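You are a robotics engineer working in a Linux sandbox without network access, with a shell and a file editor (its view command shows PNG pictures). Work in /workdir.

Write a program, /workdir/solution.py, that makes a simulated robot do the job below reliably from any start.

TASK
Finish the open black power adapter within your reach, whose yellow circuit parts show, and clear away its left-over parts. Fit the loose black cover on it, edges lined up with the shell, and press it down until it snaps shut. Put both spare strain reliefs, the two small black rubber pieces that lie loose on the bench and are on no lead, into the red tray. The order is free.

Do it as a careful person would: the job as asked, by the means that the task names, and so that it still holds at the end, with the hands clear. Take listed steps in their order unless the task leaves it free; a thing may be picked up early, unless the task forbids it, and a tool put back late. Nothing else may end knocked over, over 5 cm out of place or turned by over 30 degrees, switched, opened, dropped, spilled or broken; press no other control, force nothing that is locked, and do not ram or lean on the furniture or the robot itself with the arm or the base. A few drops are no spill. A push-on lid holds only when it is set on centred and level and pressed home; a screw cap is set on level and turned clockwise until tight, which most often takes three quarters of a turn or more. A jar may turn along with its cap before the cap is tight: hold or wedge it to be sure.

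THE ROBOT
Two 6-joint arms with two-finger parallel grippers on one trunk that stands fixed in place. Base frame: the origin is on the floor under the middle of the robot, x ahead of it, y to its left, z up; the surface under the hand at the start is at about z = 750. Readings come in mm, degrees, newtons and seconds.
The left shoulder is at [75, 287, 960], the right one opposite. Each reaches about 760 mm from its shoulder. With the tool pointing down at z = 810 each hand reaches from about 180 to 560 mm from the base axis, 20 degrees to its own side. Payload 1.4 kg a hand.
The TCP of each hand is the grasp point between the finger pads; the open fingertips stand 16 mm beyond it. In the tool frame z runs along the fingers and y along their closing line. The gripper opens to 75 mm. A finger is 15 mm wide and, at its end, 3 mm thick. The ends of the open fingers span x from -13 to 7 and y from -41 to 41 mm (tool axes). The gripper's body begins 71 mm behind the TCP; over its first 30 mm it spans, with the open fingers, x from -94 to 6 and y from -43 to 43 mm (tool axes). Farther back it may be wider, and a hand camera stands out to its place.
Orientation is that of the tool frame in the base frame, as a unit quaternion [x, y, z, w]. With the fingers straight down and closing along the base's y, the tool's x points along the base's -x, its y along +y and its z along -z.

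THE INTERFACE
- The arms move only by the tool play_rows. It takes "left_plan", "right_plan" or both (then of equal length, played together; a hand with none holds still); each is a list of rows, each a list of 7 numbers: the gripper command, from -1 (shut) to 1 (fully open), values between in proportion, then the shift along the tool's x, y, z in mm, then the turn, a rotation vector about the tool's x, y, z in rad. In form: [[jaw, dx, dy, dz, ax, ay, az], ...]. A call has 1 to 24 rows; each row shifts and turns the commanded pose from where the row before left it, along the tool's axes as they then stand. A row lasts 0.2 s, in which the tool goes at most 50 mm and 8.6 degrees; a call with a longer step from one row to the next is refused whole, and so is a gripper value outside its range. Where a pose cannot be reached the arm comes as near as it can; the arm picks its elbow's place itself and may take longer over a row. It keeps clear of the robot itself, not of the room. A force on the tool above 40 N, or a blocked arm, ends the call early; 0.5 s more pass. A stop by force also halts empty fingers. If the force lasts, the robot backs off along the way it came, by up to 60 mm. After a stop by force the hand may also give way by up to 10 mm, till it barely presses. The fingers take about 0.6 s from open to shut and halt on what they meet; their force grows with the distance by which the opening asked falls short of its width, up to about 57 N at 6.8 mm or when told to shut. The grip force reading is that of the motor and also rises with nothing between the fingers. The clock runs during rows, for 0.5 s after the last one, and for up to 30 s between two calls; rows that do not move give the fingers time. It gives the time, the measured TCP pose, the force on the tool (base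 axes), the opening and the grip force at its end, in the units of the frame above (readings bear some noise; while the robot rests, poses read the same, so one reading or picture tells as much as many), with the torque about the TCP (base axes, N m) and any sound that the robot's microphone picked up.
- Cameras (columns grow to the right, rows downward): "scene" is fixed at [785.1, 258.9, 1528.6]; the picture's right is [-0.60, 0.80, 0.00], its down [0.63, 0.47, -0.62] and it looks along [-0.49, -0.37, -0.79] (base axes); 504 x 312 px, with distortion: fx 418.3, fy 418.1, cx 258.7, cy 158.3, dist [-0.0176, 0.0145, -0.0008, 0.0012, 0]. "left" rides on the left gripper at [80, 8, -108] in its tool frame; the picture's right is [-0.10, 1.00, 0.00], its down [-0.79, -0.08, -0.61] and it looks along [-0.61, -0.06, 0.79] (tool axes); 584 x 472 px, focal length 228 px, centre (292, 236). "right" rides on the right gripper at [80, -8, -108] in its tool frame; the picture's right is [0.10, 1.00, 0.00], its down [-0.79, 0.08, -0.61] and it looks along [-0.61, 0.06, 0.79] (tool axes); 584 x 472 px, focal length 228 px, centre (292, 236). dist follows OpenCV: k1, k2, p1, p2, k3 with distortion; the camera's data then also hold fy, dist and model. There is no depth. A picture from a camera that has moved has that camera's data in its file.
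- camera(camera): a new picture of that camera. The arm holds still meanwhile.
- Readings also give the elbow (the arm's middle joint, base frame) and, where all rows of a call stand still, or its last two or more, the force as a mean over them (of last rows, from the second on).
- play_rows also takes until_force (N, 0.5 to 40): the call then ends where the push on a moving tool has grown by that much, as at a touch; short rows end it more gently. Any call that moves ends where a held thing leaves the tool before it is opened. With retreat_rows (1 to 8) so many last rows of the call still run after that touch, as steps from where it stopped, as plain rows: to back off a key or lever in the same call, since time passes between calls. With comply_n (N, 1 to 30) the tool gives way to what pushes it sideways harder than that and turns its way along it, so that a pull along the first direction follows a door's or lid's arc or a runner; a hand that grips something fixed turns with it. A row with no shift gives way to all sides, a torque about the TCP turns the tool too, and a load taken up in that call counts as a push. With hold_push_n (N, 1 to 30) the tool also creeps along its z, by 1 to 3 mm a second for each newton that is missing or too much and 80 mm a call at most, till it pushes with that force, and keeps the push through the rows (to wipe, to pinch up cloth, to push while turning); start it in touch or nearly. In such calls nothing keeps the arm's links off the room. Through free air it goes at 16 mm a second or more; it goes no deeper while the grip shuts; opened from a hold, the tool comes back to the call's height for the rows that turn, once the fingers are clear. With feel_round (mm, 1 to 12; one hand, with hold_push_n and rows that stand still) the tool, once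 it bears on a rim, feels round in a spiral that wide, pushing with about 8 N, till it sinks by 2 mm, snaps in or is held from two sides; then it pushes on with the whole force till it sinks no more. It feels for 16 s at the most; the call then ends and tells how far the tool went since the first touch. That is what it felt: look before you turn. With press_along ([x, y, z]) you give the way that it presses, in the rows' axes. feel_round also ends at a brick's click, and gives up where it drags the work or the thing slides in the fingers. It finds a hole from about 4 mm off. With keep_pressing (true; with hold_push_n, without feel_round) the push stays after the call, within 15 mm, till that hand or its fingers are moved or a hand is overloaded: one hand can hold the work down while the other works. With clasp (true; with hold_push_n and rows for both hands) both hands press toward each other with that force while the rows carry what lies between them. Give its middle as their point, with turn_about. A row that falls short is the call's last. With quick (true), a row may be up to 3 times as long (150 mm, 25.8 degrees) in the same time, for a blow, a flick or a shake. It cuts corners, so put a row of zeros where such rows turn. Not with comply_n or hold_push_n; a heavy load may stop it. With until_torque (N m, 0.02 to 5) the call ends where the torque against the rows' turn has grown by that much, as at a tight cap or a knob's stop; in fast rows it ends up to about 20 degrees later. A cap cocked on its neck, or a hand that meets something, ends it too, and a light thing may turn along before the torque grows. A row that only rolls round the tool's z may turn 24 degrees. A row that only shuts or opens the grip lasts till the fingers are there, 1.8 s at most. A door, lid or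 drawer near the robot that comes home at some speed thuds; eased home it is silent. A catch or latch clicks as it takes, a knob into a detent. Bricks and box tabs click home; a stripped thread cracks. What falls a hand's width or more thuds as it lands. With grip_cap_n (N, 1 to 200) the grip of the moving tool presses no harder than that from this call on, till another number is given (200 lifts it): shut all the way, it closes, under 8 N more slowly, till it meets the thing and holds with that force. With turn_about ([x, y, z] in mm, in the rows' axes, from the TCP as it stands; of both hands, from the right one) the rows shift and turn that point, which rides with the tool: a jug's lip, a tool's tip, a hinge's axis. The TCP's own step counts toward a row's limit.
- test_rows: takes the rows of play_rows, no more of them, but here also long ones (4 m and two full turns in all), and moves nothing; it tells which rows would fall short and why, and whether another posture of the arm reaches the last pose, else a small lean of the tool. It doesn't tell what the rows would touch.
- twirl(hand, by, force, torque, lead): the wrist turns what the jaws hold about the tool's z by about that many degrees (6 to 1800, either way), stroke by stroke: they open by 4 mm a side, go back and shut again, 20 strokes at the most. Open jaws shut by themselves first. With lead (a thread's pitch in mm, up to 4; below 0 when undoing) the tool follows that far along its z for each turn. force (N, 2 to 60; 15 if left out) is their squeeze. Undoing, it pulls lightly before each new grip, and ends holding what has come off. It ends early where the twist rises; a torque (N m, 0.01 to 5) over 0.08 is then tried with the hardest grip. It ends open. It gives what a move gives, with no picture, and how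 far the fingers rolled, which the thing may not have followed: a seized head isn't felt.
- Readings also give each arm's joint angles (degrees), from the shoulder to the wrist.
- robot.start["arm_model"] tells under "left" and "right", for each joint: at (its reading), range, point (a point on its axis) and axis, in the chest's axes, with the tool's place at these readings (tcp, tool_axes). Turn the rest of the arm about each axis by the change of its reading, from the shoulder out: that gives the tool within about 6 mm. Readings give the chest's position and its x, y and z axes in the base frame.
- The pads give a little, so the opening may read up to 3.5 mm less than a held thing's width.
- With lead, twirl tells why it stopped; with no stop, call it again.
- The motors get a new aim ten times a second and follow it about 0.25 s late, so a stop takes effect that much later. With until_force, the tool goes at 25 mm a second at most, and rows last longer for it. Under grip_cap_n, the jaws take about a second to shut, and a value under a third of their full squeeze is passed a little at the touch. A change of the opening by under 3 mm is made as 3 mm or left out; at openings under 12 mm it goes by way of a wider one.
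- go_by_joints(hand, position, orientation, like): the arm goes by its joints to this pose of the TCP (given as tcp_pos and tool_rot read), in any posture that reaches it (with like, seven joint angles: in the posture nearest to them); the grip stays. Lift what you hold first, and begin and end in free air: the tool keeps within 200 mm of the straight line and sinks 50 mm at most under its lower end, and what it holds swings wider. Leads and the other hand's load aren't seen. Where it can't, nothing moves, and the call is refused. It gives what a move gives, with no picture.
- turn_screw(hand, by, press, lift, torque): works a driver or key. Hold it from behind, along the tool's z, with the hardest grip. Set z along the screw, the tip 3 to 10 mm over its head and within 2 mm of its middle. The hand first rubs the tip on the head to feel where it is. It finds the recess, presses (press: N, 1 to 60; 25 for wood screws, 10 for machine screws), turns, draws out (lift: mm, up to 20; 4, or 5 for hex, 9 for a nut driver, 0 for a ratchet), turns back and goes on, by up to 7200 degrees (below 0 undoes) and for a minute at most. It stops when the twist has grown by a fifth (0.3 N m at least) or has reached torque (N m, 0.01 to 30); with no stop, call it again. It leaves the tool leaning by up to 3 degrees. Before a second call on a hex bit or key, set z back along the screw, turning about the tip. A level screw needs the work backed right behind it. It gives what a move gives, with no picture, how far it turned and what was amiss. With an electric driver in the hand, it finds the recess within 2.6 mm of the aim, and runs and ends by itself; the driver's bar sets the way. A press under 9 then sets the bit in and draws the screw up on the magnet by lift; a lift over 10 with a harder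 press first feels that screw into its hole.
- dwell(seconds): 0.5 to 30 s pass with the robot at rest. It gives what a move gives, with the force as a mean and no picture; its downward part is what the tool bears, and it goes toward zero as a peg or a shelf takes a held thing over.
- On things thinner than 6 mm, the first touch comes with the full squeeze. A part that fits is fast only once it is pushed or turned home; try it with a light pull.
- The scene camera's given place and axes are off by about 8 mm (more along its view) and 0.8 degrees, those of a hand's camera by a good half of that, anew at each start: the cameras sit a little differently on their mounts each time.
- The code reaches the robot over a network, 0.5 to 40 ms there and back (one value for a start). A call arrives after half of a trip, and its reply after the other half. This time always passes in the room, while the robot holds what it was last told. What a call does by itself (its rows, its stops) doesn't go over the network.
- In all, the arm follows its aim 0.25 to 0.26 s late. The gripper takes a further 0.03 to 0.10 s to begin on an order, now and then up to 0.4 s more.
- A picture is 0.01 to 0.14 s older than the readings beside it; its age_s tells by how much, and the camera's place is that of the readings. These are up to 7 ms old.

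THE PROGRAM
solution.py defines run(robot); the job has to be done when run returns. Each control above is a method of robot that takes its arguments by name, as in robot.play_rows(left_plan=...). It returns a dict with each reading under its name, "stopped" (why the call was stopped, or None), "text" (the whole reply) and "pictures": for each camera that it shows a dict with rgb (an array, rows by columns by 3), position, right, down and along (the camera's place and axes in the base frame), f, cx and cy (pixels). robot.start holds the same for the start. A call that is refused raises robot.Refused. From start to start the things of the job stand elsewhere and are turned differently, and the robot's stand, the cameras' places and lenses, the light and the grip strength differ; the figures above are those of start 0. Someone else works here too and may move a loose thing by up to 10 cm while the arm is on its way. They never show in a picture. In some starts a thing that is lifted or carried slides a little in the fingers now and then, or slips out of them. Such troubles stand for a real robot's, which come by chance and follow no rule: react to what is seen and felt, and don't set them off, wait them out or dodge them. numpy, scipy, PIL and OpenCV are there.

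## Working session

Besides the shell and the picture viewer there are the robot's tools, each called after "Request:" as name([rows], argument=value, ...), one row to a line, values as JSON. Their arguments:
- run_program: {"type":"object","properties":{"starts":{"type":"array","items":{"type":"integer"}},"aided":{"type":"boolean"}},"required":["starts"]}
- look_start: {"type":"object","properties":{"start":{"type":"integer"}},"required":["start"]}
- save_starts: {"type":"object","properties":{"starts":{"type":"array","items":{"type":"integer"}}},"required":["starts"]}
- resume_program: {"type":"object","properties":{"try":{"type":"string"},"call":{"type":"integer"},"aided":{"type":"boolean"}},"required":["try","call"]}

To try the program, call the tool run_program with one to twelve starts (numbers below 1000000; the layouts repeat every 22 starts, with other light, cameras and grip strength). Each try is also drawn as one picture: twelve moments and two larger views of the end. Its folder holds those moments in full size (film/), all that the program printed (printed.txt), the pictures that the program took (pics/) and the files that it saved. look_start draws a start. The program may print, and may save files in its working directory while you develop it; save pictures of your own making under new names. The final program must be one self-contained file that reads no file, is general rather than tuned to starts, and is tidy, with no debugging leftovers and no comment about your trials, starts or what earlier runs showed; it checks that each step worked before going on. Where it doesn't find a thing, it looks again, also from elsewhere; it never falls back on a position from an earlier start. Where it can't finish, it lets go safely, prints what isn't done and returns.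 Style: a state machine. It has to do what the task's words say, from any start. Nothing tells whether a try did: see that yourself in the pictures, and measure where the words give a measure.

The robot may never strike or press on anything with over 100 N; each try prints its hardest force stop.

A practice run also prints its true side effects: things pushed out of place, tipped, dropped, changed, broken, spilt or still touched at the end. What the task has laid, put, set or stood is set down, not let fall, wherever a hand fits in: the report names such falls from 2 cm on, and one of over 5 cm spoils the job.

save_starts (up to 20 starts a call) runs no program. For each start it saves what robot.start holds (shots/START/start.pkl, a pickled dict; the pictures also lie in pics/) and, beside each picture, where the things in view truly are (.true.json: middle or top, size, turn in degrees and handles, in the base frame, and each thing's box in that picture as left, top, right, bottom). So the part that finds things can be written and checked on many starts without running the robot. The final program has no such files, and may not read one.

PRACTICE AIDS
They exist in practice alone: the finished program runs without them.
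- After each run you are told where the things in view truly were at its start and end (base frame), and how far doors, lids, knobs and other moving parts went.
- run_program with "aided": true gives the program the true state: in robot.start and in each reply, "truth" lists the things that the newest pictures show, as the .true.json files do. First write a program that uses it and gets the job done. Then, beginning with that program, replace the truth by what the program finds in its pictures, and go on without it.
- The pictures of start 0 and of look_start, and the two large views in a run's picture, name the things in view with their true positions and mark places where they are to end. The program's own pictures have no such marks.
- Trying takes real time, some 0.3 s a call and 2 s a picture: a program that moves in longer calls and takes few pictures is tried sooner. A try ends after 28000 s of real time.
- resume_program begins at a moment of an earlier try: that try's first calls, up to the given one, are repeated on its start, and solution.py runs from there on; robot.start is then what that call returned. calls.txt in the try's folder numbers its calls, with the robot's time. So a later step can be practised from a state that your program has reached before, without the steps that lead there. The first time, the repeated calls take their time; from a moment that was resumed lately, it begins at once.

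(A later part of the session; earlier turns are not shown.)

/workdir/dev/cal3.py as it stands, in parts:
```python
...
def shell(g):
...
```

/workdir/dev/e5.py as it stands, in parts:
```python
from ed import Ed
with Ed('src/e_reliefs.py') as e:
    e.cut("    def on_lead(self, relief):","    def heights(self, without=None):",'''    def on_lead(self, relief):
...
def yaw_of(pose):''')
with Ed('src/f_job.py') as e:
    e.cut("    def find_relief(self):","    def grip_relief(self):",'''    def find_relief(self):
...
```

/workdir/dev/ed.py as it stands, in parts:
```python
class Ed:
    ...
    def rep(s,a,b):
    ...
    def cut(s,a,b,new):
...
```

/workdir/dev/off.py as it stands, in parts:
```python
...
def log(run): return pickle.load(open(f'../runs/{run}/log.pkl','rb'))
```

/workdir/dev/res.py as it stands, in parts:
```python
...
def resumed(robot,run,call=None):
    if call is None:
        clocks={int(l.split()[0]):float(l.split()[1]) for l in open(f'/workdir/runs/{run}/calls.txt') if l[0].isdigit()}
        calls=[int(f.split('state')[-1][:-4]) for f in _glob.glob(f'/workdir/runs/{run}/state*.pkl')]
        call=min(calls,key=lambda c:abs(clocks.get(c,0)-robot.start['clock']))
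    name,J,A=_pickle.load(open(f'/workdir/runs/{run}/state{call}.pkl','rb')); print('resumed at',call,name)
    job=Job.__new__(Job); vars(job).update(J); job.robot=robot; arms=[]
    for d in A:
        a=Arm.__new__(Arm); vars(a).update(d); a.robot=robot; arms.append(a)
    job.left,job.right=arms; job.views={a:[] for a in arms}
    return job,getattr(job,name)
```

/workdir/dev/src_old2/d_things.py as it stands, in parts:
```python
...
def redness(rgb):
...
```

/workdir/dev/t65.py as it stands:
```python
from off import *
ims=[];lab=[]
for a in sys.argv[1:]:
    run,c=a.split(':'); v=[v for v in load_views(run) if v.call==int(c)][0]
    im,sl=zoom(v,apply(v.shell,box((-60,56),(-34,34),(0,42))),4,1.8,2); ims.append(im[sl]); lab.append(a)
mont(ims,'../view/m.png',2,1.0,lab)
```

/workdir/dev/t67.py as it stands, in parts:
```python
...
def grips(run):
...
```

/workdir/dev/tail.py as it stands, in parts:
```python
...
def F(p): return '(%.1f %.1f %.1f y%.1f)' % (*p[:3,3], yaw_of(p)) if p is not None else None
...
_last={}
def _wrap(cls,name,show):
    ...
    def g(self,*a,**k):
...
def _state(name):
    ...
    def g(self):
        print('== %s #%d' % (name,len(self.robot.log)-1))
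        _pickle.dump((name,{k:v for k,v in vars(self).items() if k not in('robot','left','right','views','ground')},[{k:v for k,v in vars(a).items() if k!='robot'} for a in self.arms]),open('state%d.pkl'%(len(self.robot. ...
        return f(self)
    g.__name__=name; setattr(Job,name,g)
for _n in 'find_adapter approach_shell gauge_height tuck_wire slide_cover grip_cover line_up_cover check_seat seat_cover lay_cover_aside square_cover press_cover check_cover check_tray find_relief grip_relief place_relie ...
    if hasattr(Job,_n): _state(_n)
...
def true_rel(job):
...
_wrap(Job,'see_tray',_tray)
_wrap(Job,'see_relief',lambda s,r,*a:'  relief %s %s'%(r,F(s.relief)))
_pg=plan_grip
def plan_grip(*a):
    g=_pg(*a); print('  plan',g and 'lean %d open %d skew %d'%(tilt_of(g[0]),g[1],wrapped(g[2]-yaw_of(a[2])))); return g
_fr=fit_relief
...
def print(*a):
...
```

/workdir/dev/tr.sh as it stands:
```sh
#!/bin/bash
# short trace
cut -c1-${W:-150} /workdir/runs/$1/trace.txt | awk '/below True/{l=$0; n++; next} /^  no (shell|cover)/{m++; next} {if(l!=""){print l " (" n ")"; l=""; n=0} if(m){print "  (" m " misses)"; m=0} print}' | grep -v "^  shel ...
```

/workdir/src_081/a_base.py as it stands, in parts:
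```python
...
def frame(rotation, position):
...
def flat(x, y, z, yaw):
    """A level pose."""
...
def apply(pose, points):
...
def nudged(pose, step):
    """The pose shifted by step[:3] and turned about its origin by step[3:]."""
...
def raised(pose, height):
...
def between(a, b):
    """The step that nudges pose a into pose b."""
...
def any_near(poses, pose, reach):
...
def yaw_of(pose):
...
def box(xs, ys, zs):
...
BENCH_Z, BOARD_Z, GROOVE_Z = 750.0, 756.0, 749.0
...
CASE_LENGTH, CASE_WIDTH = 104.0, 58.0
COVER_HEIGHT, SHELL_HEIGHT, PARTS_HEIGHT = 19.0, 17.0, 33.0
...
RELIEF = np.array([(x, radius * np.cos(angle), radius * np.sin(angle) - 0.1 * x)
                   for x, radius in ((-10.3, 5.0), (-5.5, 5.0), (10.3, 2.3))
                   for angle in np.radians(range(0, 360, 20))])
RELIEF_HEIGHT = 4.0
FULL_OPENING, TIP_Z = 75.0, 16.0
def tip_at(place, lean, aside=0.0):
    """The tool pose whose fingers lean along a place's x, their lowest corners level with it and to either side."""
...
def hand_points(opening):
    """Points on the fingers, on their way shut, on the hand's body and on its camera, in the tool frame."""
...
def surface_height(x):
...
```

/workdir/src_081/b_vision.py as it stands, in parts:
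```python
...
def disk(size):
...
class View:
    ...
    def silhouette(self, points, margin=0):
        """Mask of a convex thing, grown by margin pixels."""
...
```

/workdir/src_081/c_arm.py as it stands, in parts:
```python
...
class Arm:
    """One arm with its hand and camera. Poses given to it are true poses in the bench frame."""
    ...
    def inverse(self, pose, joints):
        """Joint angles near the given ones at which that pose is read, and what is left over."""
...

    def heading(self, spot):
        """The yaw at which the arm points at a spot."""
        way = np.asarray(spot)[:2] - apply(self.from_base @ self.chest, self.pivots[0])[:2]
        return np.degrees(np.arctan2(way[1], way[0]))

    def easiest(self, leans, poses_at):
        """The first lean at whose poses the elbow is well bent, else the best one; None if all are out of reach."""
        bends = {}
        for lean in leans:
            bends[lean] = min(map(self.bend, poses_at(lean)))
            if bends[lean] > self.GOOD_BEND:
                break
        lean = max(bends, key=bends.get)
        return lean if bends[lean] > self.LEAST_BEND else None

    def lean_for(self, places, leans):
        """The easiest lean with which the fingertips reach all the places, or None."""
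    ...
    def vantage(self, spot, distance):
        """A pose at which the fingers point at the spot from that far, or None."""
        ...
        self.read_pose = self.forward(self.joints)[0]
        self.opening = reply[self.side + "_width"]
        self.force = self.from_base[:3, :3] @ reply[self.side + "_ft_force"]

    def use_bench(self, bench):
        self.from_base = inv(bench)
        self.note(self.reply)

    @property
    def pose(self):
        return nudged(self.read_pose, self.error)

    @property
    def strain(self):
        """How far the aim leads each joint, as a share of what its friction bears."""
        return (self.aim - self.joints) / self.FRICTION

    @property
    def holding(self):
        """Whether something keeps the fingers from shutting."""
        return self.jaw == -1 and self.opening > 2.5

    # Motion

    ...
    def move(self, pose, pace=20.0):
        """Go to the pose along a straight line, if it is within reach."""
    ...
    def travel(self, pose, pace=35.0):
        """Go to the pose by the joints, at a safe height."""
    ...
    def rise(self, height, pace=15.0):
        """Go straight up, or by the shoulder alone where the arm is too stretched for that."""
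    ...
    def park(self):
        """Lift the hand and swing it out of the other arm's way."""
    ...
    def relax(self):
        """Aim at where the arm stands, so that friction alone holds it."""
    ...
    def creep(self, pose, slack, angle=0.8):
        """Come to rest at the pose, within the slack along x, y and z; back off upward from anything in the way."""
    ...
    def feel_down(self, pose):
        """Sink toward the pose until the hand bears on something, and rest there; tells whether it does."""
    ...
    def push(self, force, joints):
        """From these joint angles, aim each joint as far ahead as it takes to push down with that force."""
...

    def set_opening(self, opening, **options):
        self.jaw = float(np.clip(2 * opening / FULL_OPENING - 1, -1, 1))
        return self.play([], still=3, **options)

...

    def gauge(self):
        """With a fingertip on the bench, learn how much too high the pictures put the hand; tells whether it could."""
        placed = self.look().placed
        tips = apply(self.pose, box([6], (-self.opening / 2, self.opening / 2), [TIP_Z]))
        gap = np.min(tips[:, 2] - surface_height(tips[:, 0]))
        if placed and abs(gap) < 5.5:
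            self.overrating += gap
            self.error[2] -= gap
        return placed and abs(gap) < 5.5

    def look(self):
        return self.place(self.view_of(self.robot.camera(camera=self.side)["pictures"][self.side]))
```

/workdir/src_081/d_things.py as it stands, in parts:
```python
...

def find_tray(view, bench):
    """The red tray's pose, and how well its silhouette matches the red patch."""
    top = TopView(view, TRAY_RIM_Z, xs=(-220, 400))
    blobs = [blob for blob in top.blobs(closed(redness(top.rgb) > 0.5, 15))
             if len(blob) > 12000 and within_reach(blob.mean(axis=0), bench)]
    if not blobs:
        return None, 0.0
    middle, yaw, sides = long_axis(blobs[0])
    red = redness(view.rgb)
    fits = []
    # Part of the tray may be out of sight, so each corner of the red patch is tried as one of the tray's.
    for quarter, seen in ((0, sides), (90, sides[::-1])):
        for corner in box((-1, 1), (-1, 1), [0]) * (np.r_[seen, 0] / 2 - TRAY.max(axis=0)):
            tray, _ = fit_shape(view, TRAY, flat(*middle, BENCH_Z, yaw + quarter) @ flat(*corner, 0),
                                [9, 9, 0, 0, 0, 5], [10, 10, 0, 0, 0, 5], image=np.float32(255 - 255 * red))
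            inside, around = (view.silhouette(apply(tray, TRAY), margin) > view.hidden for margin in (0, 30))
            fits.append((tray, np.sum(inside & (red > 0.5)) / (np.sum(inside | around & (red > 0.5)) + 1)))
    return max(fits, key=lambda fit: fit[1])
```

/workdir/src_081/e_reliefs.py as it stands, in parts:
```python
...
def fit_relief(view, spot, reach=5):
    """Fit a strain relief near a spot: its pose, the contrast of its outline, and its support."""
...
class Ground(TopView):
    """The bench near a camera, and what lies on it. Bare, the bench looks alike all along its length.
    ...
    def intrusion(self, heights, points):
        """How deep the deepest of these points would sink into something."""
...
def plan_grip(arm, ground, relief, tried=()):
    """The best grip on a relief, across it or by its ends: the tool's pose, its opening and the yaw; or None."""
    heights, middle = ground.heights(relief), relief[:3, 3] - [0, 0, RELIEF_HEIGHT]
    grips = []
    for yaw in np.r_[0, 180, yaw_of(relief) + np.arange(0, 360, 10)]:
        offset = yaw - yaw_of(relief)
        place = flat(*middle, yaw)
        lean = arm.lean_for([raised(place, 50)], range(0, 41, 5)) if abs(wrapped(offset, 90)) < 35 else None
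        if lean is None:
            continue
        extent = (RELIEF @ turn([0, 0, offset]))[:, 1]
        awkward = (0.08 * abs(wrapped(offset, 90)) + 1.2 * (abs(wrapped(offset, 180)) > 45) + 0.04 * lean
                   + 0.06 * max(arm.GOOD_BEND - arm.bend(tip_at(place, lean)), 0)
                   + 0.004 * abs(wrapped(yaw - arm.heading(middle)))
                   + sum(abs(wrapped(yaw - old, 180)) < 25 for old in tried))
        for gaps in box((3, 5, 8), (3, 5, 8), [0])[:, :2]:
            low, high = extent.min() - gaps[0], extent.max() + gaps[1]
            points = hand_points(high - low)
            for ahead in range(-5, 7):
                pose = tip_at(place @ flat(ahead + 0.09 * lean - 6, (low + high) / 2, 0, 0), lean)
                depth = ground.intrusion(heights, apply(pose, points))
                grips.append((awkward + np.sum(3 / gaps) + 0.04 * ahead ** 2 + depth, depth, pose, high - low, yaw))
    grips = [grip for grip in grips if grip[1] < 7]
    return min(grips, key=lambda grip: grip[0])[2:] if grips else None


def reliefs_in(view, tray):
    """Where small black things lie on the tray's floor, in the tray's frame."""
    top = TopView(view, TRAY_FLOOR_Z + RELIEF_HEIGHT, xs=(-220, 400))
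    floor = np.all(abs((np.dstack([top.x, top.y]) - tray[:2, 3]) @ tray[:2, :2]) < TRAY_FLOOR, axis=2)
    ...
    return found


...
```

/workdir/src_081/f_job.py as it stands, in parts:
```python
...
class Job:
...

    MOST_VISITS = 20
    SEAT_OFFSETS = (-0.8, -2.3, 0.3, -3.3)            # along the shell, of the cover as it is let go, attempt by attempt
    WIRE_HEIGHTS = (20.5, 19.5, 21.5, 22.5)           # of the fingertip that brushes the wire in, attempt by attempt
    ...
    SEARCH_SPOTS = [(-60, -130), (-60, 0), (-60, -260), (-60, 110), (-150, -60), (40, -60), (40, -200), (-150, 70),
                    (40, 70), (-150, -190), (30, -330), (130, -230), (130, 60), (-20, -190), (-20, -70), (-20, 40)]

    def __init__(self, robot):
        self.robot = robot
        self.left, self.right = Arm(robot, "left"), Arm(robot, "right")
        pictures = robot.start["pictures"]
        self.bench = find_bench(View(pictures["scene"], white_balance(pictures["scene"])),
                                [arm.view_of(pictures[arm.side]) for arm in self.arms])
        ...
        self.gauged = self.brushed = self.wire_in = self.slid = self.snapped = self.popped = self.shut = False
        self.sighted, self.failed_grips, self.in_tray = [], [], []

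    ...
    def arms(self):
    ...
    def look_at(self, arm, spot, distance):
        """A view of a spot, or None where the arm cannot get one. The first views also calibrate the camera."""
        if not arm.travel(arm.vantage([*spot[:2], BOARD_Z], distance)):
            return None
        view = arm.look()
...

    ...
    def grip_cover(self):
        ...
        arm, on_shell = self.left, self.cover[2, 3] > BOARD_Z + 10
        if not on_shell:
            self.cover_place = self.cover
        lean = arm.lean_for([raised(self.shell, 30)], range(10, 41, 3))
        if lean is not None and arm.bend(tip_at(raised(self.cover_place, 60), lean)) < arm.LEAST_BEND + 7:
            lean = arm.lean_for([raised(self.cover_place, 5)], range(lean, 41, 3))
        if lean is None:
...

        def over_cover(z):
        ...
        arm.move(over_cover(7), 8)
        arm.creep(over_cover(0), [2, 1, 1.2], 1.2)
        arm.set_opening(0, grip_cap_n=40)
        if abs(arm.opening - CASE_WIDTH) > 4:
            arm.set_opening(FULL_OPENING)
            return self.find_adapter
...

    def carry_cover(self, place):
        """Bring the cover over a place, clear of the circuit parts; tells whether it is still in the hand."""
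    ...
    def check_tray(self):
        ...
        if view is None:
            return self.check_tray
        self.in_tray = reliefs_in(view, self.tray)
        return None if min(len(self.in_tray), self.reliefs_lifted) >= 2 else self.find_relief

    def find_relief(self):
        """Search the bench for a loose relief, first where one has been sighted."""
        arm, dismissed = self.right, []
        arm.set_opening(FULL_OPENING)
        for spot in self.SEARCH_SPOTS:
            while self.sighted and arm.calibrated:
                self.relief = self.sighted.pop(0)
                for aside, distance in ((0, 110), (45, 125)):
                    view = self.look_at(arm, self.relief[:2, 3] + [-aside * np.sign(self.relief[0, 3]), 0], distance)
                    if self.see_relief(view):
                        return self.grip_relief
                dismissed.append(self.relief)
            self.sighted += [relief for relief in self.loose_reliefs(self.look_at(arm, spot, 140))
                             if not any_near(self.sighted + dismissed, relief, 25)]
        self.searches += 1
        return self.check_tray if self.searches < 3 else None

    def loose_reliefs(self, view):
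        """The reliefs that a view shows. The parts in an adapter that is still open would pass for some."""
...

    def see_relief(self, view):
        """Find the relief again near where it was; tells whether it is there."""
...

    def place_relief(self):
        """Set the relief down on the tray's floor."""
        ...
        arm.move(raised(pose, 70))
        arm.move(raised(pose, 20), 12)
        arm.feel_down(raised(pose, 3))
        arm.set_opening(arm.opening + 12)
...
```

```bash
cd /workdir/dev; cat > e82.py <<'E'
from ed import Ed
with Ed('src/c_arm.py') as e:
    e.cut('    def heading(self, spot):','    def easiest(','''    def way_to(self, spot):
        """From the shoulder to a spot, as seen from above."""
        return np.asarray(spot)[:2] - apply(self.from_base @ self.chest, self.pivots[0])[:2]

    def heading(self, spot):
        """The yaw at which the arm points at a spot."""
        return np.degrees(np.arctan2(*self.way_to(spot)[::-1]))

''')
    e.rep('''    @property
    def holding(self):''','''    @property
    def clearance(self):
        """How high over the bench the lower fingertip is."""
        tips = apply(self.pose, box([6], (-self.opening / 2, self.opening / 2), [TIP_Z]))
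        return np.min(tips[:, 2] - surface_height(tips[:, 0]))

    @property
    def holding(self):''')
    e.cut('    def gauge(self):','    def look(self):','''    def gauge(self):
        """With a fingertip on the bench, learn how much too high the pictures put the hand; tells whether it could."""
        if not self.look().placed or abs(self.clearance) > 5.5:
            return False
        self.overrating += self.clearance
        self.error[2] -= self.clearance
        return True

''')
    e.rep('''    def set_opening(self, opening, **options):''','''    def drag(self, shift):
        """With the fingertips on a thing, draw it along the bench."""
        touch = self.read_pose
        for share in np.linspace(0, 1, 5):
            if not self.push(8, self.inverse(nudged(touch, share * np.r_[shift, 0, 0, 0, 0]), self.joints)[0]):
                break
        self.relax()

    def set_down(self, pose):
        """Lower the small thing between the fingertips till it rests, and let go of it."""
        self.move(raised(pose, 20), 12)
        self.feel_down(raised(pose, 3))
        self.set_opening(self.opening + 12)
        self.rise(70)

    def set_opening(self, opening, **options):''')
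with Ed('src/e_reliefs.py') as e:
    e.rep('''    heights, middle = ground.heights(relief), relief[:3, 3] - [0, 0, RELIEF_HEIGHT]
''','''    waist = np.array([-2.0, 0, -RELIEF_HEIGHT])      # near the thick end: the thin one would squirt out of the grip
    heights, middle = ground.heights(relief), apply(relief, waist)
''')
    e.rep('extent = (RELIEF @ turn','extent = ((RELIEF - waist) @ turn')
    e.rep('''def reliefs_in(view, tray):''','''def plan_handover(arm, ground):
    """A spot of bare bench with room around it, within easy reach of both arms; or None."""
    heights = ground.heights()
    bare = ground.valid & (heights <= cv2.dilate(np.float32(surface_height(ground.x)), disk(3)))
    room = np.minimum(cv2.distanceTransform(np.uint8(bare), cv2.DIST_L2, 3), 50)
    places = []
    for x, y, _ in box((-125, -105, -40), range(-200, -19, 15), [0]):
        place = flat(x, y, surface_height(x), arm.heading((x, y)))
        if ground.intrusion(heights, apply(tip_at(raised(place, 1), 0), hand_points(30))) == 0:
            places.append((room[tuple(np.int32([x, y]) - ground.origin)] - 0.05 * abs(y + 110), place))
    return max(places, key=lambda place: place[0])[1] if places else None


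def reliefs_in(view, tray):''')
with Ed('src/f_job.py') as e:
    e.rep('SEAT_OFFSETS = (-0.8, -2.3, 0.3, -3.3)  ','SEAT_OFFSETS = (0.8, -0.4, 1.5, -1.5)    ')
    e.rep('''(130, -230), (130, 60), (-20, -190), (-20, -70), (-20, 40)]
''','''(130, -230), (130, 60), (-20, -190), (-20, -70), (-20, 40)]
    LEFT_SEARCH_SPOTS = [(-110, 60), (-110, 190), (0, 170), (-20, 250)]
''')
    e.rep('''        self.left, self.right = Arm(robot, "left"), Arm(robot, "right")
''','''        self.left, self.right = Arm(robot, "left"), Arm(robot, "right")
        self.working = self.left      # the other arm is parked
''')
    e.rep('self.sighted, self.failed_grips, self.in_tray = [], [], []','self.sighted, self.grips, self.in_tray = [], [], []')
    e.rep('''        if not arm.travel(arm.vantage([*spot[:2], BOARD_Z], distance)):
''','''        if arm is not self.working:
            self.working.park()
            self.working = arm
        if not arm.travel(arm.vantage([*spot[:2], BOARD_Z], distance)):
''')
    e.rep('''        if not on_shell:
            self.cover_place = self.cover
''','''        if not on_shell:
            if crowded(self.cover, self.shell):
                return self.drag_cover
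            self.cover_place = self.cover
''')
    e.rep('''        arm.creep(over_cover(0), [2, 1, 1.2], 1.2)
        arm.set_opening(0, grip_cap_n=40)
''','''        arm.creep(over_cover(0), [2, 1, 1.2], 1.2)
        if arm.pose[2, 3] < over_cover(4)[2, 3]:
            arm.set_opening(0, grip_cap_n=40)
''')
    e.rep('''    def carry_cover(self, place):''','''    def drag_cover(self):
        """Where the shell leaves the fingers no room, draw the cover away from it by its top."""
        arm = self.left
        top = flat(*self.cover[:2, 3], BOARD_Z + COVER_HEIGHT, 0)
        lean = arm.lean_for([raised(top, 40)], range(9, 41, 3))
        apart = self.cover[1, 3] - self.shell[1, 3]
        arm.set_opening(20)
        if lean and arm.travel(tip_at(raised(top, 40), lean)) and arm.feel_down(tip_at(raised(top, -12), lean)):
            arm.drag([0, np.copysign(110, apart) - apart])
        arm.rise(35)
        return self.find_adapter

    def carry_cover(self, place):''')
    e.cut('    def find_relief(self):','    def loose_reliefs(','''    def find_relief(self):
        """Search the bench for a loose relief, first where one has been sighted."""
        dismissed = []
        for arm in self.arms:
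            arm.set_opening(FULL_OPENING)
        for arm, spots in ((self.right, self.SEARCH_SPOTS), (self.left, self.LEFT_SEARCH_SPOTS)):
            for spot in spots:
                while self.sighted and self.right.calibrated:
                    self.relief = self.sighted.pop(0)
                    if self.look_at_relief():
                        return self.grip_relief
                    dismissed.append(self.relief)
                self.sighted += [relief for relief in self.loose_reliefs(self.look_at(arm, spot, 140))
                                 if not any_near(self.sighted + dismissed, relief, 25)]
        self.searches += 1
        return self.check_tray if self.searches < 3 else None

''')
    e.cut('    def see_relief(self, view):','    def place_relief(','''    def yaws_tried(self):
        return [yaw for relief, yaw in self.grips if any_near([relief], self.relief, 25)]

    def picker(self):
        """The right arm, which reaches the tray, unless the relief is far nearer the left. Failing, they take turns."""
        left, right = (norm(arm.way_to(self.relief[:2, 3])) for arm in self.arms)
        swapped = len(self.yaws_tried()) // 3 % 2 == 1 and max(left, right) < 600
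        return self.left if (right > max(505, left + 40)) != swapped else self.right

    def look_at_relief(self):
        """Find the sighted relief again with the arm that is to take it; tells whether it is there."""
        for aside, distance in ((0, 110), (45, 125)):
            view = self.look_at(self.picker(), self.relief[:2, 3] - [np.copysign(aside, self.relief[0, 3]), 0], distance)
            near = [relief for relief in self.loose_reliefs(view) if any_near([self.relief], relief, 35)]
            if near:
                self.relief = min(near, key=lambda relief: norm(relief[:2, 3] - self.relief[:2, 3]))
                return True
        return False

    def follow_relief(self, view, reach):
        """Bring the relief's place up to date from close by; tells whether it is there, or behind the tray's rim."""
        if np.sum(redness(view.rgb) * view.silhouette(apply(self.relief, RELIEF))) > 30:
            return True
        relief, contrast, support = fit_relief(view, self.relief[:3, 3], reach)
        if contrast > 22 and support > 0.35:
            self.relief = flat(*relief[:2, 3], self.relief[2, 3], yaw_of(self.relief))
        return contrast > 22 and support > 0.35

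    def grip_relief(self):
        """Pinch the relief with the fingertips down on the bench."""
        arm, tried = self.working, self.yaws_tried()
        pose, opening, yaw = plan_grip(arm, self.ground, self.relief, tried)
        self.grips.append((self.relief, yaw))
        if pose is None:
            return self.find_relief
        offset = pose[:3, 3] - self.relief[:3, 3]

        def over_relief(z):
            return frame(pose[:3, :3], self.relief[:3, 3] + offset + [0, 0, z])

        arm.set_opening(opening)
        for go, z, reach in ((arm.travel, 60, 14), (arm.move, 22, 5)):
            if not (go(over_relief(z)) and (self.follow_relief(arm.look(), reach) or len(tried) > 1)):
                return self.find_relief
        for leeway in (2.5, 3.5, np.inf):
            arm.creep(over_relief(12), [1, 1, 2.5], 1.5)
            arm.feel_down(over_relief(-4))
            view = arm.look()
            if abs(arm.clearance) < 4:      # the touch tells the height better than the picture does
                view.pose = raised(view.pose, -arm.clearance)
            if not self.follow_relief(view, 6) or norm(between(arm.pose, over_relief(0))[:2]) < leeway:
                break
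            arm.rise(10, 8)
        arm.set_opening(0, grip_cap_n=20)
        if arm.holding:
            arm.rise(25, 8)
        if arm.holding:
            self.reliefs_lifted += arm is self.right
            return self.place_relief if arm is self.right else self.hand_over
        arm.set_opening(opening)
        self.sighted.insert(0, self.relief)
        return self.find_relief

    def hand_over(self):
        """The left arm cannot reach into the tray: it sets the relief down where the right one can take it."""
        arm = self.left
        view = self.look_at(arm, (-90, -110), 140)
        place = plan_handover(arm, Ground(view)) if view is not None and view.placed else None
        if not arm.holding:
            return self.find_relief
        if place is None or not arm.travel(tip_at(raised(place, 60), 0)):
            return self.hand_over
        arm.set_down(tip_at(raised(place, -3), 0))
        self.sighted.insert(0, place)
        return self.find_relief

''')
    e.cut('''        arm.move(raised(pose, 20), 12)
        arm.feel_down(raised(pose, 3))''','''        return self.check_tray


def run''','''        arm.set_down(pose)
''')
with Ed('src/e_reliefs.py') as e:
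    e.rep('the tool\'s pose, its opening and the yaw; or None."""','the tool\'s pose, or None, its opening and the yaw."""')
    e.rep('[2:] if grips else None','[2:] if grips else (None, 0, np.nan)')
with Ed('src/d_things.py') as e:
    e.rep('''def find_tray(view, bench):''','''def crowded(cover, shell):
    """Whether the shell stands where a finger has to go to take the cover."""
    room = apply(inv(shell) @ cover, box((-20, 10, 40), (-48, 0, 48), [0]))
    return np.all(abs(room[:, :2]) < [CASE_LENGTH / 2, CASE_WIDTH / 2], axis=1).any()


def find_tray(view, bench):''')
with Ed('dev/trace.py') as e:
    e.rep("if k not in('robot','left','right','views','ground')}","if k not in('robot','left','right','views','ground','working')}|{'_w':self.working.side}")
    e.rep("place_relief'.split()","place_relief drag_cover hand_over'.split()")
    e.rep("_wrap(Job,'see_relief',lambda s,r,*a:'  relief %s %s'%(r,F(s.relief)))","_wrap(Job,'look_at_relief',lambda s,r,*a:'  relief %s %s %s'%(r,F(s.relief),s.working.side))\n_wrap(Job,'follow_relief',lambda s,r,v,reach:(_last['view'].update(relief=s.relief,pose=v.pose),None)[1] or ('  #%d bottom %s clear %.1f in hand %s'%(v.call,r,s.working.clearance,apply(inv(flat(*apply(s.working.pose,[6,0,16]),yaw_of(s.working.pose)+180)),s.relief[:3,3])[:2]) if reach==6 else None))")
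    e.rep("print('  plan',g and 'lean","print('  plan',g[0] is not None and 'lean")
with Ed('dev/res.py') as e:
    e.rep("job.left,job.right=arms;","job.left,job.right=arms; job.working=arms[J.get('_w','right' if name.endswith(('relief','tray')) else 'left')=='right']; job.grips=J.get('grips',[]);")
E
python e82.py; cat >> xp.py <<'E'
def drop(job,y,x=0):
    arm=job.left; arm.rise(45,10); arm.move(job.shell@flat(x,y,45,0)@inv(job.held),15); arm.set_opening(75); arm.rise(30); arm.look(); print('  dropped',true_rel(job))
def run_states(job,state,*ends,most=14):
    for _ in range(most):
        if state is None or state.__name__ in ends: break
        state=state()
    print('  END',state and state.__name__,true_rel(job))
E
cat trace.py res.py xp.py xh.py xq.py > tail.py; ./build.sh tail.py; grep "== " ../runs/081_start256/trace.txt | head -8 | tr '\n' ' '; grep "== " ../runs/081_start258/trace.txt | sed -n 12,22p | tr '\n' ' '
cat > queue.txt <<'E'
081_start259 run_states(job,state,'line_up_cover')
081_start262 run_states(job,state)
081_start258 run_states(job,state)
081_start256 drop(job,44); run_states(job,job.find_adapter,'line_up_cover','square_cover',most=4)
081_start256 drop(job,28); run_states(job,job.find_adapter,'line_up_cover','square_cover',most=4)
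081_start256 drop(job,14); run_states(job,job.find_adapter,'line_up_cover','square_cover',most=4)
E
```

```text
1935 solution.py
== find_adapter #4 == approach_shell #11 == gauge_height #15 == tuck_wire #28 == tuck_wire #47 == grip_cover #49 == line_up_cover #68 == seat_cover #87 == check_cover #157 == square_cover #158 == press_cover #188 == check_cover #222 == check_tray #226 == find_relief #230 == grip_relief #237 == place_relief #265 == check_tray #281 == find_relief #285 == grip_relief #288 
```

Request:
resume_program(try="081_start259", call=321, aided=true)

```text
start 259: the program ran to its end; ended at 337 s after 53 calls; force stops 0; side effects: adapter/cap is still touched; picture: runs/082_start259/film.png
truly, at the start (base frame, mm): closed power adapter middle [524.0, 49.0, 772.0], turned -133.0 degrees; spare strain relief middle [365.0, 45.0, 754.0], turned -124.0 degrees; red reject tray middle [580.0, -129.0, 775.0], turned 46.0 degrees; spare strain relief middle [449.0, 8.0, 760.0], turned -20.0 degrees; white rag middle [256.0, -96.0, 762.0], its own corners [[341.0, -76.0, 760.0], [287.0, -102.0, 753.0], [226.0, -191.0, 758.0], [174.0, -5.0, 742.0]], 49% lying open; strain relief middle [471.0, 77.0, 773.0], turned -133.0 degrees; output lead middle [455.0, 134.0, 756.0]; coiled lead middle [506.0, 215.0, 755.0], turned 47.0 degrees; white rag middle [401.0, -329.0, 764.0], its own corners [[482.0, -293.0, 755.0], [422.0, -317.0, 751.0], [301.0, -387.0, 753.0], [400.0, -207.0, 751.0]], 40% lying open; plug lead middle [531.0, 261.0, 752.0]; adapter cover middle [594.0, 113.0, 765.0], turned -135.0 degrees; barrel plug middle [583.0, 295.0, 755.0], turned -135.0 degrees
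truly, at the end (base frame, mm): closed power adapter middle [525.0, 47.0, 772.0], turned -134.0 degrees; spare strain relief middle [365.0, 45.0, 754.0], turned -124.0 degrees; red reject tray middle [580.0, -129.0, 775.0], turned 46.0 degrees; spare strain relief middle [449.0, 8.0, 760.0], turned -20.0 degrees; adapter cover middle [597.0, 106.0, 766.0], turned -132.0 degrees; output wire middle [490.0, 64.0, 773.0]; strain relief middle [472.0, 75.0, 773.0], turned -134.0 degrees; coiled lead middle [506.0, 215.0, 755.0], turned 47.0 degrees; output lead middle [456.0, 134.0, 756.0]; plug lead middle [531.0, 261.0, 752.0]; barrel plug middle [583.0, 295.0, 755.0], turned -135.0 degrees; white rag middle [401.0, -329.0, 764.0], its own corners [[482.0, -293.0, 755.0], [422.0, -317.0, 751.0], [301.0, -387.0, 753.0], [400.0, -207.0, 751.0]], 40% lying open; white rag middle [256.0, -96.0, 762.0], its own corners [[341.0, -76.0, 760.0], [287.0, -102.0, 753.0], [226.0, -191.0, 758.0], [174.0, -5.0, 742.0]], 49% lying open; aluminium profile middle [742.0, -205.0, 770.0], turned -133.0 degrees; yellow earth lead middle [994.0, -2.0, 880.0]
calls 54 pictures 5
```

Request:
resume_program(try="081_start262", call=273, aided=true)

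```text
start 262: the program ran to its end; ended at 471 s after 187 calls; force stops 0; side effects: none; picture: runs/083_start262/film.png
truly, at the start (base frame, mm): closed power adapter middle [453.0, 49.0, 772.0], turned -133.0 degrees; spare strain relief middle [376.0, 169.0, 754.0], turned -77.0 degrees; red reject tray middle [544.0, -127.0, 775.0], turned -134.0 degrees; spare strain relief middle [396.0, 12.0, 760.0], turned -29.0 degrees; white rag middle [185.0, -96.0, 762.0], its own corners [[270.0, -76.0, 760.0], [216.0, -102.0, 753.0], [155.0, -191.0, 758.0], [103.0, -5.0, 742.0]], 49% lying open; output lead middle [384.0, 134.0, 756.0]; strain relief middle [400.0, 77.0, 773.0], turned -133.0 degrees; coiled lead middle [436.0, 215.0, 755.0], turned 47.0 degrees; plug lead middle [460.0, 261.0, 752.0]; adapter cover middle [523.0, 113.0, 765.0], turned -135.0 degrees; white rag middle [330.0, -329.0, 764.0], its own corners [[411.0, -293.0, 755.0], [351.0, -317.0, 751.0], [230.0, -387.0, 753.0], [329.0, -207.0, 751.0]], 40% lying open; barrel plug middle [512.0, 295.0, 755.0], turned -135.0 degrees
truly, at the end (base frame, mm): closed power adapter middle [456.0, 47.0, 772.0], turned -133.0 degrees; spare strain relief middle [526.0, -148.0, 758.0], turned 108.0 degrees; red reject tray middle [544.0, -128.0, 775.0], turned -134.0 degrees; spare strain relief middle [482.0, -155.0, 758.0], turned -72.0 degrees; aluminium profile middle [672.0, -205.0, 770.0], turned -133.0 degrees; adapter cover middle [456.0, 47.0, 785.0], turned -133.0 degrees; strain relief middle [403.0, 75.0, 773.0], turned -133.0 degrees; white rag middle [330.0, -329.0, 764.0], its own corners [[411.0, -293.0, 755.0], [351.0, -317.0, 751.0], [230.0, -387.0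, 753.0], [329.0, -207.0, 751.0]], 40% lying open; output lead middle [387.0, 134.0, 756.0]; white rag middle [185.0, -96.0, 762.0], its own corners [[270.0, -76.0, 760.0], [216.0, -102.0, 753.0], [155.0, -191.0, 758.0], [103.0, -5.0, 742.0]], 49% lying open; desk fan middle [413.0, 684.0, 879.0], turned 130.0 degrees; coiled lead middle [436.0, 216.0, 755.0], turned 47.0 degrees; plug lead middle [461.0, 262.0, 752.0]; barrel plug middle [513.0, 295.0, 755.0], turned 9.0 degrees; pale yellow tray middle [689.0, -279.0, 1255.0], turned -135.0 degrees; desk fan cord middle [224.0, 771.0, 727.0]
truly, parts that move: desk fan vanes turns from 0 (shut) to 180 (open) degrees: -0 at the start, -0 to -0 on the way, -0 at the end; desk fan speed dial turns from 0 (shut) to 120 (open) degrees: 0 at the start, 0 to 0 on the way, 0 at the end
calls 188 pictures 24
```

Request:
resume_program(try="081_start258", call=285, aided=true)

```text
start 258: the program ran to its end; ended at 351 s after 57 calls; force stops 0; side effects: none; picture: runs/084_start258/film.png
truly, at the start (base frame, mm): closed power adapter middle [453.0, 49.0, 772.0], turned -133.0 degrees; spare strain relief middle [342.0, 81.0, 754.0], turned 174.0 degrees; red reject tray middle [537.0, -113.0, 775.0], turned -135.0 degrees; spare strain relief middle [441.0, -71.0, 760.0], turned 138.0 degrees; white rag middle [185.0, -96.0, 762.0], its own corners [[270.0, -76.0, 760.0], [216.0, -102.0, 753.0], [156.0, -191.0, 758.0], [103.0, -5.0, 742.0]], 49% lying open; strain relief middle [400.0, 77.0, 773.0], turned -133.0 degrees; output lead middle [384.0, 134.0, 756.0]; white rag middle [330.0, -329.0, 764.0], its own corners [[411.0, -293.0, 755.0], [351.0, -317.0, 751.0], [230.0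, -387.0, 753.0], [329.0, -207.0, 751.0]], 40% lying open; coiled lead middle [436.0, 215.0, 755.0], turned 47.0 degrees; adapter cover middle [523.0, 113.0, 765.0], turned -135.0 degrees; plug lead middle [460.0, 261.0, 752.0]; barrel plug middle [512.0, 295.0, 755.0], turned -135.0 degrees
truly, at the end (base frame, mm): closed power adapter middle [453.0, 48.0, 772.0], turned -133.0 degrees; spare strain relief middle [520.0, -133.0, 758.0], turned 110.0 degrees; red reject tray middle [537.0, -113.0, 775.0], turned -135.0 degrees; spare strain relief middle [484.0, -137.0, 758.0], turned 23.0 degrees; adapter cover middle [453.0, 48.0, 784.0], turned -133.0 degrees; aluminium profile middle [672.0, -205.0, 770.0], turned -133.0 degrees; strain relief middle [399.0, 76.0, 773.0], turned -133.0 degrees; white rag middle [330.0, -329.0, 764.0], its own corners [[411.0, -293.0, 755.0], [351.0, -317.0, 751.0], [230.0, -387.0, 753.0], [329.0, -207.0, 751.0]], 40% lying open; output lead middle [384.0, 134.0, 756.0]; white rag middle [185.0, -96.0, 762.0], its own corners [[270.0, -76.0, 760.0], [216.0, -102.0, 753.0], [156.0, -191.0, 758.0], [103.0, -5.0, 742.0]], 49% lying open; desk fan middle [413.0, 684.0, 879.0], turned 130.0 degrees; coiled lead middle [436.0, 215.0, 755.0], turned 47.0 degrees; plug lead middle [460.0, 261.0, 752.0]; barrel plug middle [512.0, 295.0, 755.0], turned -135.0 degrees; desk fan cord middle [224.0, 771.0, 727.0]; pale yellow tray middle [689.0, -279.0, 1255.0], turned -135.0 degrees
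truly, parts that move: desk fan vanes turns from 0 (shut) to 180 (open) degrees: -0 at the start, -0 to -0 on the way, -0 at the end
calls 58 pictures 7
```

```bash
cd /workdir; for r in 082 083 084; do W=130 dev/tr.sh $(ls runs | grep ^$r) 70; done
```

```text
EXP 081_start259 run_states(job,state,'line_up_cover')
resumed at 321 find_adapter
== find_adapter #0
== grip_cover #4
  seeming [-15.4  68.1 755.8   0.   -0.2   1.4]
== drag_cover #4
  feel True tip z 774.1
== find_adapter #29
== grip_cover #33
  grip 57.2
  seeming [-15.5  69.1 755.4  -0.    0.    1.2]
  END line_up_cover [10.8 92.5  0.5] yaw 2 tilt 0 | adapter [525.0, 47.0] -134 0
calls 54 pictures 5
EXP 081_start262 run_states(job,state)
resumed at 273 find_relief
== find_relief #0
  relief True (-156.8 83.0 754.0 y-122.2) left
== grip_relief #15
  plan lean 0 open 21 skew -180
  refit (-156.8 84.3 754.0 y-122.0) c43 s0.78
  refit (-156.4 85.3 754.0 y-123.8) c44 s0.75
  feel True tip z 750.6
  refit (-156.8 84.5 754.0 y-123.9) c41 s0.75
  #47 bottom True clear -0.0 in hand [ 4.6 -1.8]
  grip 8.8
== hand_over #49
  feel False tip z 750.7
== find_relief #66
  relief True (-123.8 -86.5 754.0 y175.5) right
== grip_relief #72
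  plan lean 0 open 26 skew 0
  unplaced #76
  refit (-124.1 -87.5 754.0 y170.6) c46 s0.93
  unplaced #78
  refit (-125.8 -87.2 754.0 y171.4) c43 s0.92
  feel True tip z 751.4
  unplaced #107
  refit (-124.7 -86.9 754.0 y174.9) c35 s0.70
  #107 bottom True clear 1.4 in hand [ 7.1 -0.6]
  grip 8.8
== place_relief #109
  tray (171.0 -2.4 750.0 y-88.9) has []
  tray (169.5 -2.5 750.0 y-89.2) has []
  feel False tip z 755.1
== check_tray #125
  tray (172.1 -1.9 750.0 y-88.7) has [[27, 0]]
== find_relief #129
  relief True (-30.3 -7.5 760.0 y-75.0) right
== grip_relief #133
  plan lean 9 open 23 skew -180
  refit (-30.4 -8.1 760.0 y-74.2) c54 s0.82
  refit (-30.4 -7.5 760.0 y-74.8) c54 s0.84
  feel True tip z 757.7
  refit (-30.3 -8.2 760.0 y-73.9) c48 s0.87
  #164 bottom True clear 1.4 in hand [ 2.2 -1.9]
  grip 9.2
== place_relief #166
  tray (172.1 -2.0 750.0 y-88.8) has [[27, 0]]
  tray (172.3 -3.2 750.0 y-88.7) has [[26, 0]]
  feel False tip z 756.5
== check_tray #183
  tray (172.2 -1.7 750.0 y-88.8) has [[60, -24], [27, 1]]
  END None [-0.   0.  19.5] yaw 0 tilt 0 | adapter [456.0, 47.0] -133 0
calls 188 pictures 24
EXP 081_start258 run_states(job,state)
resumed at 285 find_relief
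== find_relief #0
  relief True (59.1 -21.4 760.0 y92.6) right
== grip_relief #4
  plan lean 0 open 36 skew 90
  feel True tip z 757.0
  #34 bottom True clear 1.3 in hand [ 6.4 -0. ]
  grip 19.9
== place_relief #36
  tray (156.6 15.6 750.0 y-89.9) has [[25, 1]]
  tray (156.6 16.7 750.0 y-90.0) has [[26, 1]]
  feel False tip z 756.8
== check_tray #53
  tray (156.6 16.0 750.0 y-89.9) has [[52, -20], [25, 2]]
  END None [ 0.   0.  18.5] yaw 0 tilt 0 | adapter [453.0, 48.0] -133 0
calls 58 pictures 7
```

```bash
cd /workdir/dev; python - <<'E'
from off import *
for run,lo,hi in (('081_start262',248,267),('081_start263',228,238)):
    L=log(run)
    for i in range(lo,hi):
        n,k,r=L[i]; print(i,n,len(k.get('left_plan',[])),r.get('clock'),r.get('left_tcp_pos'),r.get('left_ft_force'),r.get('heard'),r.get('stopped'),[(t['centre'],t['tilt']) for t in r.get('truth') or [] if t['name']=='adapter cover'] if n=='camera' else '')
    del L
E
grep "^  shell (" ../runs/081_start262/trace.txt | tail -2;  python t65.py 081_start262:266 081_start263:237
```

```text
248 play_rows 1 224.6 [453.9, 40.3, 821.2] [-4.1, 1.8, -1.2] None None 
249 play_rows 1 225.3 [456.0, 38.0, 820.5] [-0.5, 0.7, 0.7] None None 
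250 play_rows 1 226.1 [458.8, 36.6, 822.2] [2.6, -0.8, 0.3] None None 
251 play_rows 1 226.8 [458.8, 36.6, 822.2] [1.5, -1.4, -0.2] None None 
252 play_rows 1 227.6 [458.5, 36.4, 821.7] [-4.1, 3.2, 0.2] None None 
253 play_rows 1 228.3 [458.4, 37.6, 820.6] [-3.5, 1.9, 0.7] None None 
254 play_rows 1 229.1 [457.5, 37.2, 818.4] [-8.5, 5.9, 0.8] None None 
255 play_rows 1 229.8 [460.2, 36.3, 816.8] [-5.0, 2.3, -0.3] None None 
256 play_rows 1 230.6 [458.9, 37.0, 813.5] [-5.1, 3.1, 0.5] snap None 
257 play_rows 1 231.3 [458.8, 36.6, 813.3] [-2.1, 1.9, 2.1] None None 
258 play_rows 1 232.1 [459.2, 37.3, 813.1] [-0.7, 0.4, 2.8] None None 
259 play_rows 1 232.9 [458.9, 36.4, 812.7] [-7.1, 4.0, 2.6] None None 
260 play_rows 1 233.6 [459.2, 36.7, 812.7] [-0.3, 0.3, 5.6] None None 
261 play_rows 1 234.4 [459.3, 36.8, 814.0] [0.0, -0.4, 1.5] None None 
262 play_rows 7 236.3 [458.7, 37.0, 811.7] [2.9, -2.3, 8.9] None None 
263 play_rows 7 238.3 [459.4, 37.1, 813.9] [1.8, -1.4, 0.1] None None 
264 play_rows 3 239.5 [457.9, 38.0, 849.2] [7.4, -4.1, -0.7] None None 
265 play_rows 3 241.0 [457.9, 38.1, 850.0] [1.0, -1.1, -1.2] None None 
266 camera 0 None None None None None [([456.0, 47.0, 785.0], 0)]
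228 play_rows 1 199.4 [529.7, 36.9, 817.1] [-0.4, -0.1, 2.9] None None 
229 play_rows 1 200.1 [530.2, 37.9, 816.8] [-3.4, 1.4, 3.1] None None 
230 play_rows 1 200.8 [530.1, 37.2, 816.4] [-0.5, -0.4, 5.8] None None 
231 play_rows 1 201.6 [529.9, 37.3, 818.0] [-3.0, 2.7, 0.5] None None 
232 play_rows 9 203.9 [529.4, 37.3, 814.6] [-0.6, -1.0, 8.9] None None 
233 play_rows 9 206.2 [527.6, 36.6, 811.1] [-4.1, 2.4, 16.1] snap None 
234 play_rows 15 209.8 [530.1, 37.8, 816.6] [-3.3, 0.7, 0.4] None None 
235 play_rows 3 210.9 [528.8, 37.8, 849.1] [-5.4, 2.7, -1.2] None None 
236 play_rows 3 212.4 [529.5, 37.1, 852.4] [5.3, -2.1, 0.2] None None 
237 camera 0 None None None None None [([527.0, 47.0, 784.0], 0)]
  shell (-17.7 51.7 756.0 y1.9) tip [-44.2 -29.9  20. ] wire 1.33 [[-33, -24, 19], [-39, -28, 22]]
  shell (-17.4 51.3 756.0 y1.7) tip [-43.6 -30.1  42.3] wire 0.36 [[-31, -14, 9], [-48, -16, 17]]
```

View /workdir/view/m.png

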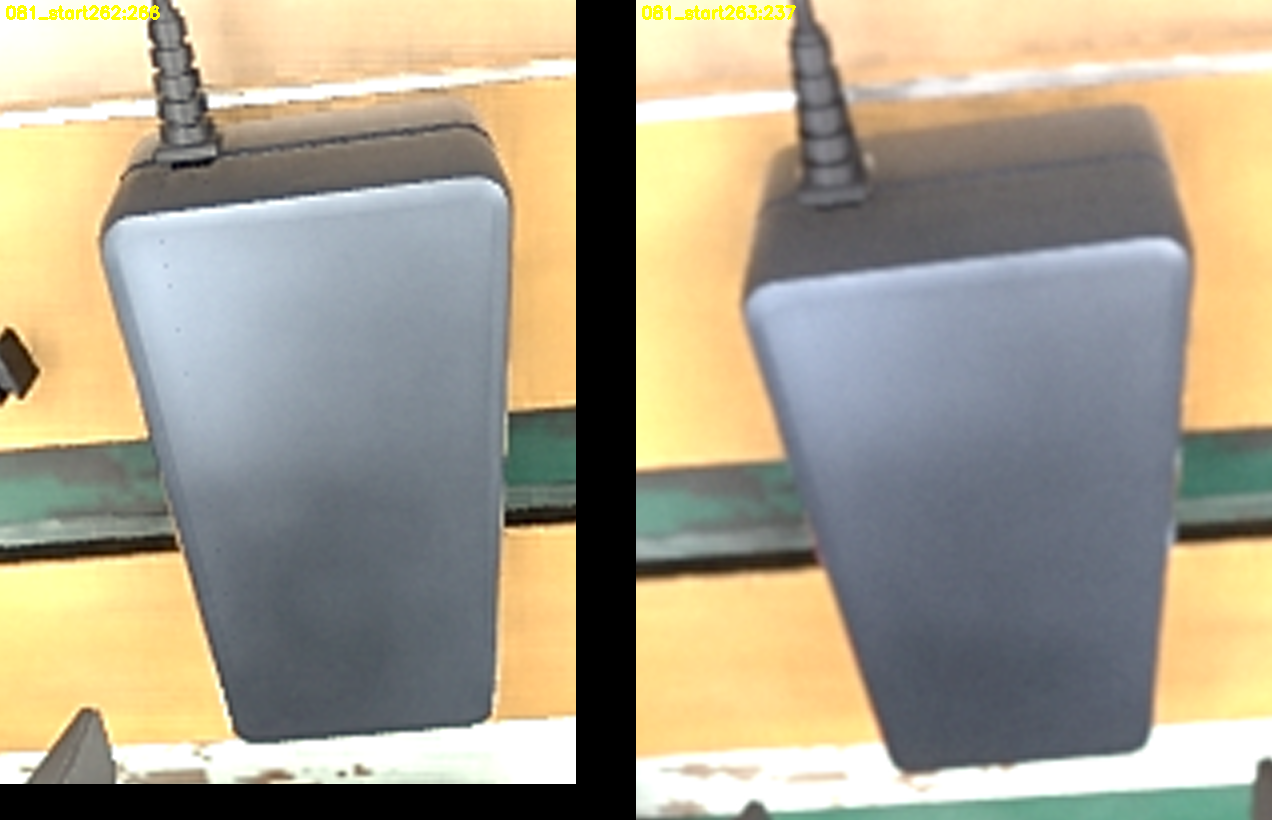

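```bash
cd /workdir/dev; (echo "081_start262 job.right.park(); job.look_at(arm,job.shell[:2,3],130); job.see_cover_on_shell(arm.look()); press2(job,4,0,(10,20,25,29))"; cat queue.txt) > q2.txt; mv q2.txt queue.txt; cat queue.txt | cut -c1-60
```

```text
081_start262 job.right.park(); job.look_at(arm,job.shell[:2,
081_start256 drop(job,44); run_states(job,job.find_adapter,'
081_start256 drop(job,28); run_states(job,job.find_adapter,'
081_start256 drop(job,14); run_states(job,job.find_adapter,'
```

Request:
resume_program(try="081_start262", call=273, aided=true)

```text
start 262: the program ran to its end; ended at 292 s after 33 calls; force stops 0; side effects: none; picture: runs/085_start262/film.png
truly, at the start (base frame, mm): closed power adapter middle [453.0, 49.0, 772.0], turned -133.0 degrees; spare strain relief middle [376.0, 169.0, 754.0], turned -77.0 degrees; red reject tray middle [544.0, -127.0, 775.0], turned -134.0 degrees; spare strain relief middle [396.0, 12.0, 760.0], turned -29.0 degrees; white rag middle [185.0, -96.0, 762.0], its own corners [[270.0, -76.0, 760.0], [216.0, -102.0, 753.0], [155.0, -191.0, 758.0], [103.0, -5.0, 742.0]], 49% lying open; output lead middle [384.0, 134.0, 756.0]; strain relief middle [400.0, 77.0, 773.0], turned -133.0 degrees; coiled lead middle [436.0, 215.0, 755.0], turned 47.0 degrees; plug lead middle [460.0, 261.0, 752.0]; adapter cover middle [523.0, 113.0, 765.0], turned -135.0 degrees; white rag middle [330.0, -329.0, 764.0], its own corners [[411.0, -293.0, 755.0], [351.0, -317.0, 751.0], [230.0, -387.0, 753.0], [329.0, -207.0, 751.0]], 40% lying open; barrel plug middle [512.0, 295.0, 755.0], turned -135.0 degrees
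truly, at the end (base frame, mm): closed power adapter middle [456.0, 47.0, 772.0], turned -133.0 degrees; spare strain relief middle [376.0, 169.0, 754.0], turned -77.0 degrees; red reject tray middle [544.0, -127.0, 775.0], turned -134.0 degrees; spare strain relief middle [396.0, 12.0, 760.0], turned -29.0 degrees; adapter cover middle [456.0, 47.0, 785.0], turned -133.0 degrees; strain relief middle [403.0, 75.0, 773.0], turned -133.0 degrees; output lead middle [386.0, 133.0, 756.0]; coiled lead middle [436.0, 215.0, 755.0], turned 47.0 degrees; plug lead middle [460.0, 261.0, 752.0]; white rag middle [330.0, -329.0, 764.0], its own corners [[411.0, -293.0, 755.0], [351.0, -317.0, 751.0], [230.0, -387.0, 753.0], [329.0, -207.0, 751.0]], 40% lying open; barrel plug middle [512.0, 295.0, 755.0], turned -135.0 degrees; white rag middle [185.0, -96.0, 762.0], its own corners [[270.0, -76.0, 760.0], [216.0, -102.0, 753.0], [155.0, -191.0, 758.0], [103.0, -5.0, 742.0]], 49% lying open; aluminium profile middle [672.0, -205.0, 770.0], turned -133.0 degrees; blue parts bin middle [467.0, -537.0, 1285.0], turned -135.0 degrees
calls 34 pictures 3
```

Request:
resume_program(try="081_start256", call=68, aided=true)

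```text
start 256: the program ran to its end; ended at 161 s after 89 calls; force stops 0; side effects: none; picture: runs/086_start256/film.png
truly, at the start (base frame, mm): closed power adapter middle [489.0, -57.0, 772.0], turned -133.0 degrees; spare strain relief middle [292.0, -112.0, 754.0], turned -8.0 degrees; red reject tray middle [656.0, -150.0, 775.0], turned -133.0 degrees; spare strain relief middle [440.0, -171.0, 760.0], turned -17.0 degrees; white rag middle [220.0, -202.0, 762.0], its own corners [[306.0, -182.0, 760.0], [252.0, -208.0, 753.0], [191.0, -297.0, 758.0], [138.0, -111.0, 742.0]], 49% lying open; output lead middle [420.0, 28.0, 756.0]; strain relief middle [435.0, -29.0, 773.0], turned -133.0 degrees; coiled lead middle [471.0, 109.0, 755.0], turned 47.0 degrees; plug lead middle [496.0, 155.0, 752.0]; adapter cover middle [559.0, 7.0, 765.0], turned -135.0 degrees; white rag middle [366.0, -435.0, 764.0], its own corners [[446.0, -399.0, 755.0], [386.0, -423.0, 751.0], [265.0, -494.0, 753.0], [365.0, -313.0, 751.0]], 40% lying open; barrel plug middle [547.0, 189.0, 755.0], turned -135.0 degrees
truly, at the end (base frame, mm): closed power adapter middle [489.0, -57.0, 772.0], turned -133.0 degrees; spare strain relief middle [292.0, -112.0, 754.0], turned -8.0 degrees; red reject tray middle [656.0, -150.0, 775.0], turned -133.0 degrees; spare strain relief middle [440.0, -171.0, 760.0], turned -17.0 degrees; adapter cover middle [515.0, -28.0, 781.0], turned -140.0 degrees; coiled lead middle [471.0, 109.0, 755.0], turned 47.0 degrees; plug lead middle [496.0, 155.0, 752.0]; strain relief middle [435.0, -30.0, 773.0], turned -133.0 degrees; barrel plug middle [547.0, 189.0, 755.0], turned -135.0 degrees; output lead middle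 [420.0, 28.0, 756.0]; white rag middle [220.0, -202.0, 762.0], its own corners [[306.0, -182.0, 760.0], [252.0, -208.0, 753.0], [191.0, -297.0, 758.0], [138.0, -111.0, 742.0]], 49% lying open; white rag middle [366.0, -435.0, 764.0], its own corners [[446.0, -399.0, 755.0], [386.0, -423.0, 751.0], [265.0, -494.0, 753.0], [365.0, -313.0, 751.0]], 40% lying open; aluminium profile middle [707.0, -311.0, 770.0], turned -133.0 degrees; yellow earth lead middle [959.0, -109.0, 880.0]
calls 90 pictures 37
```

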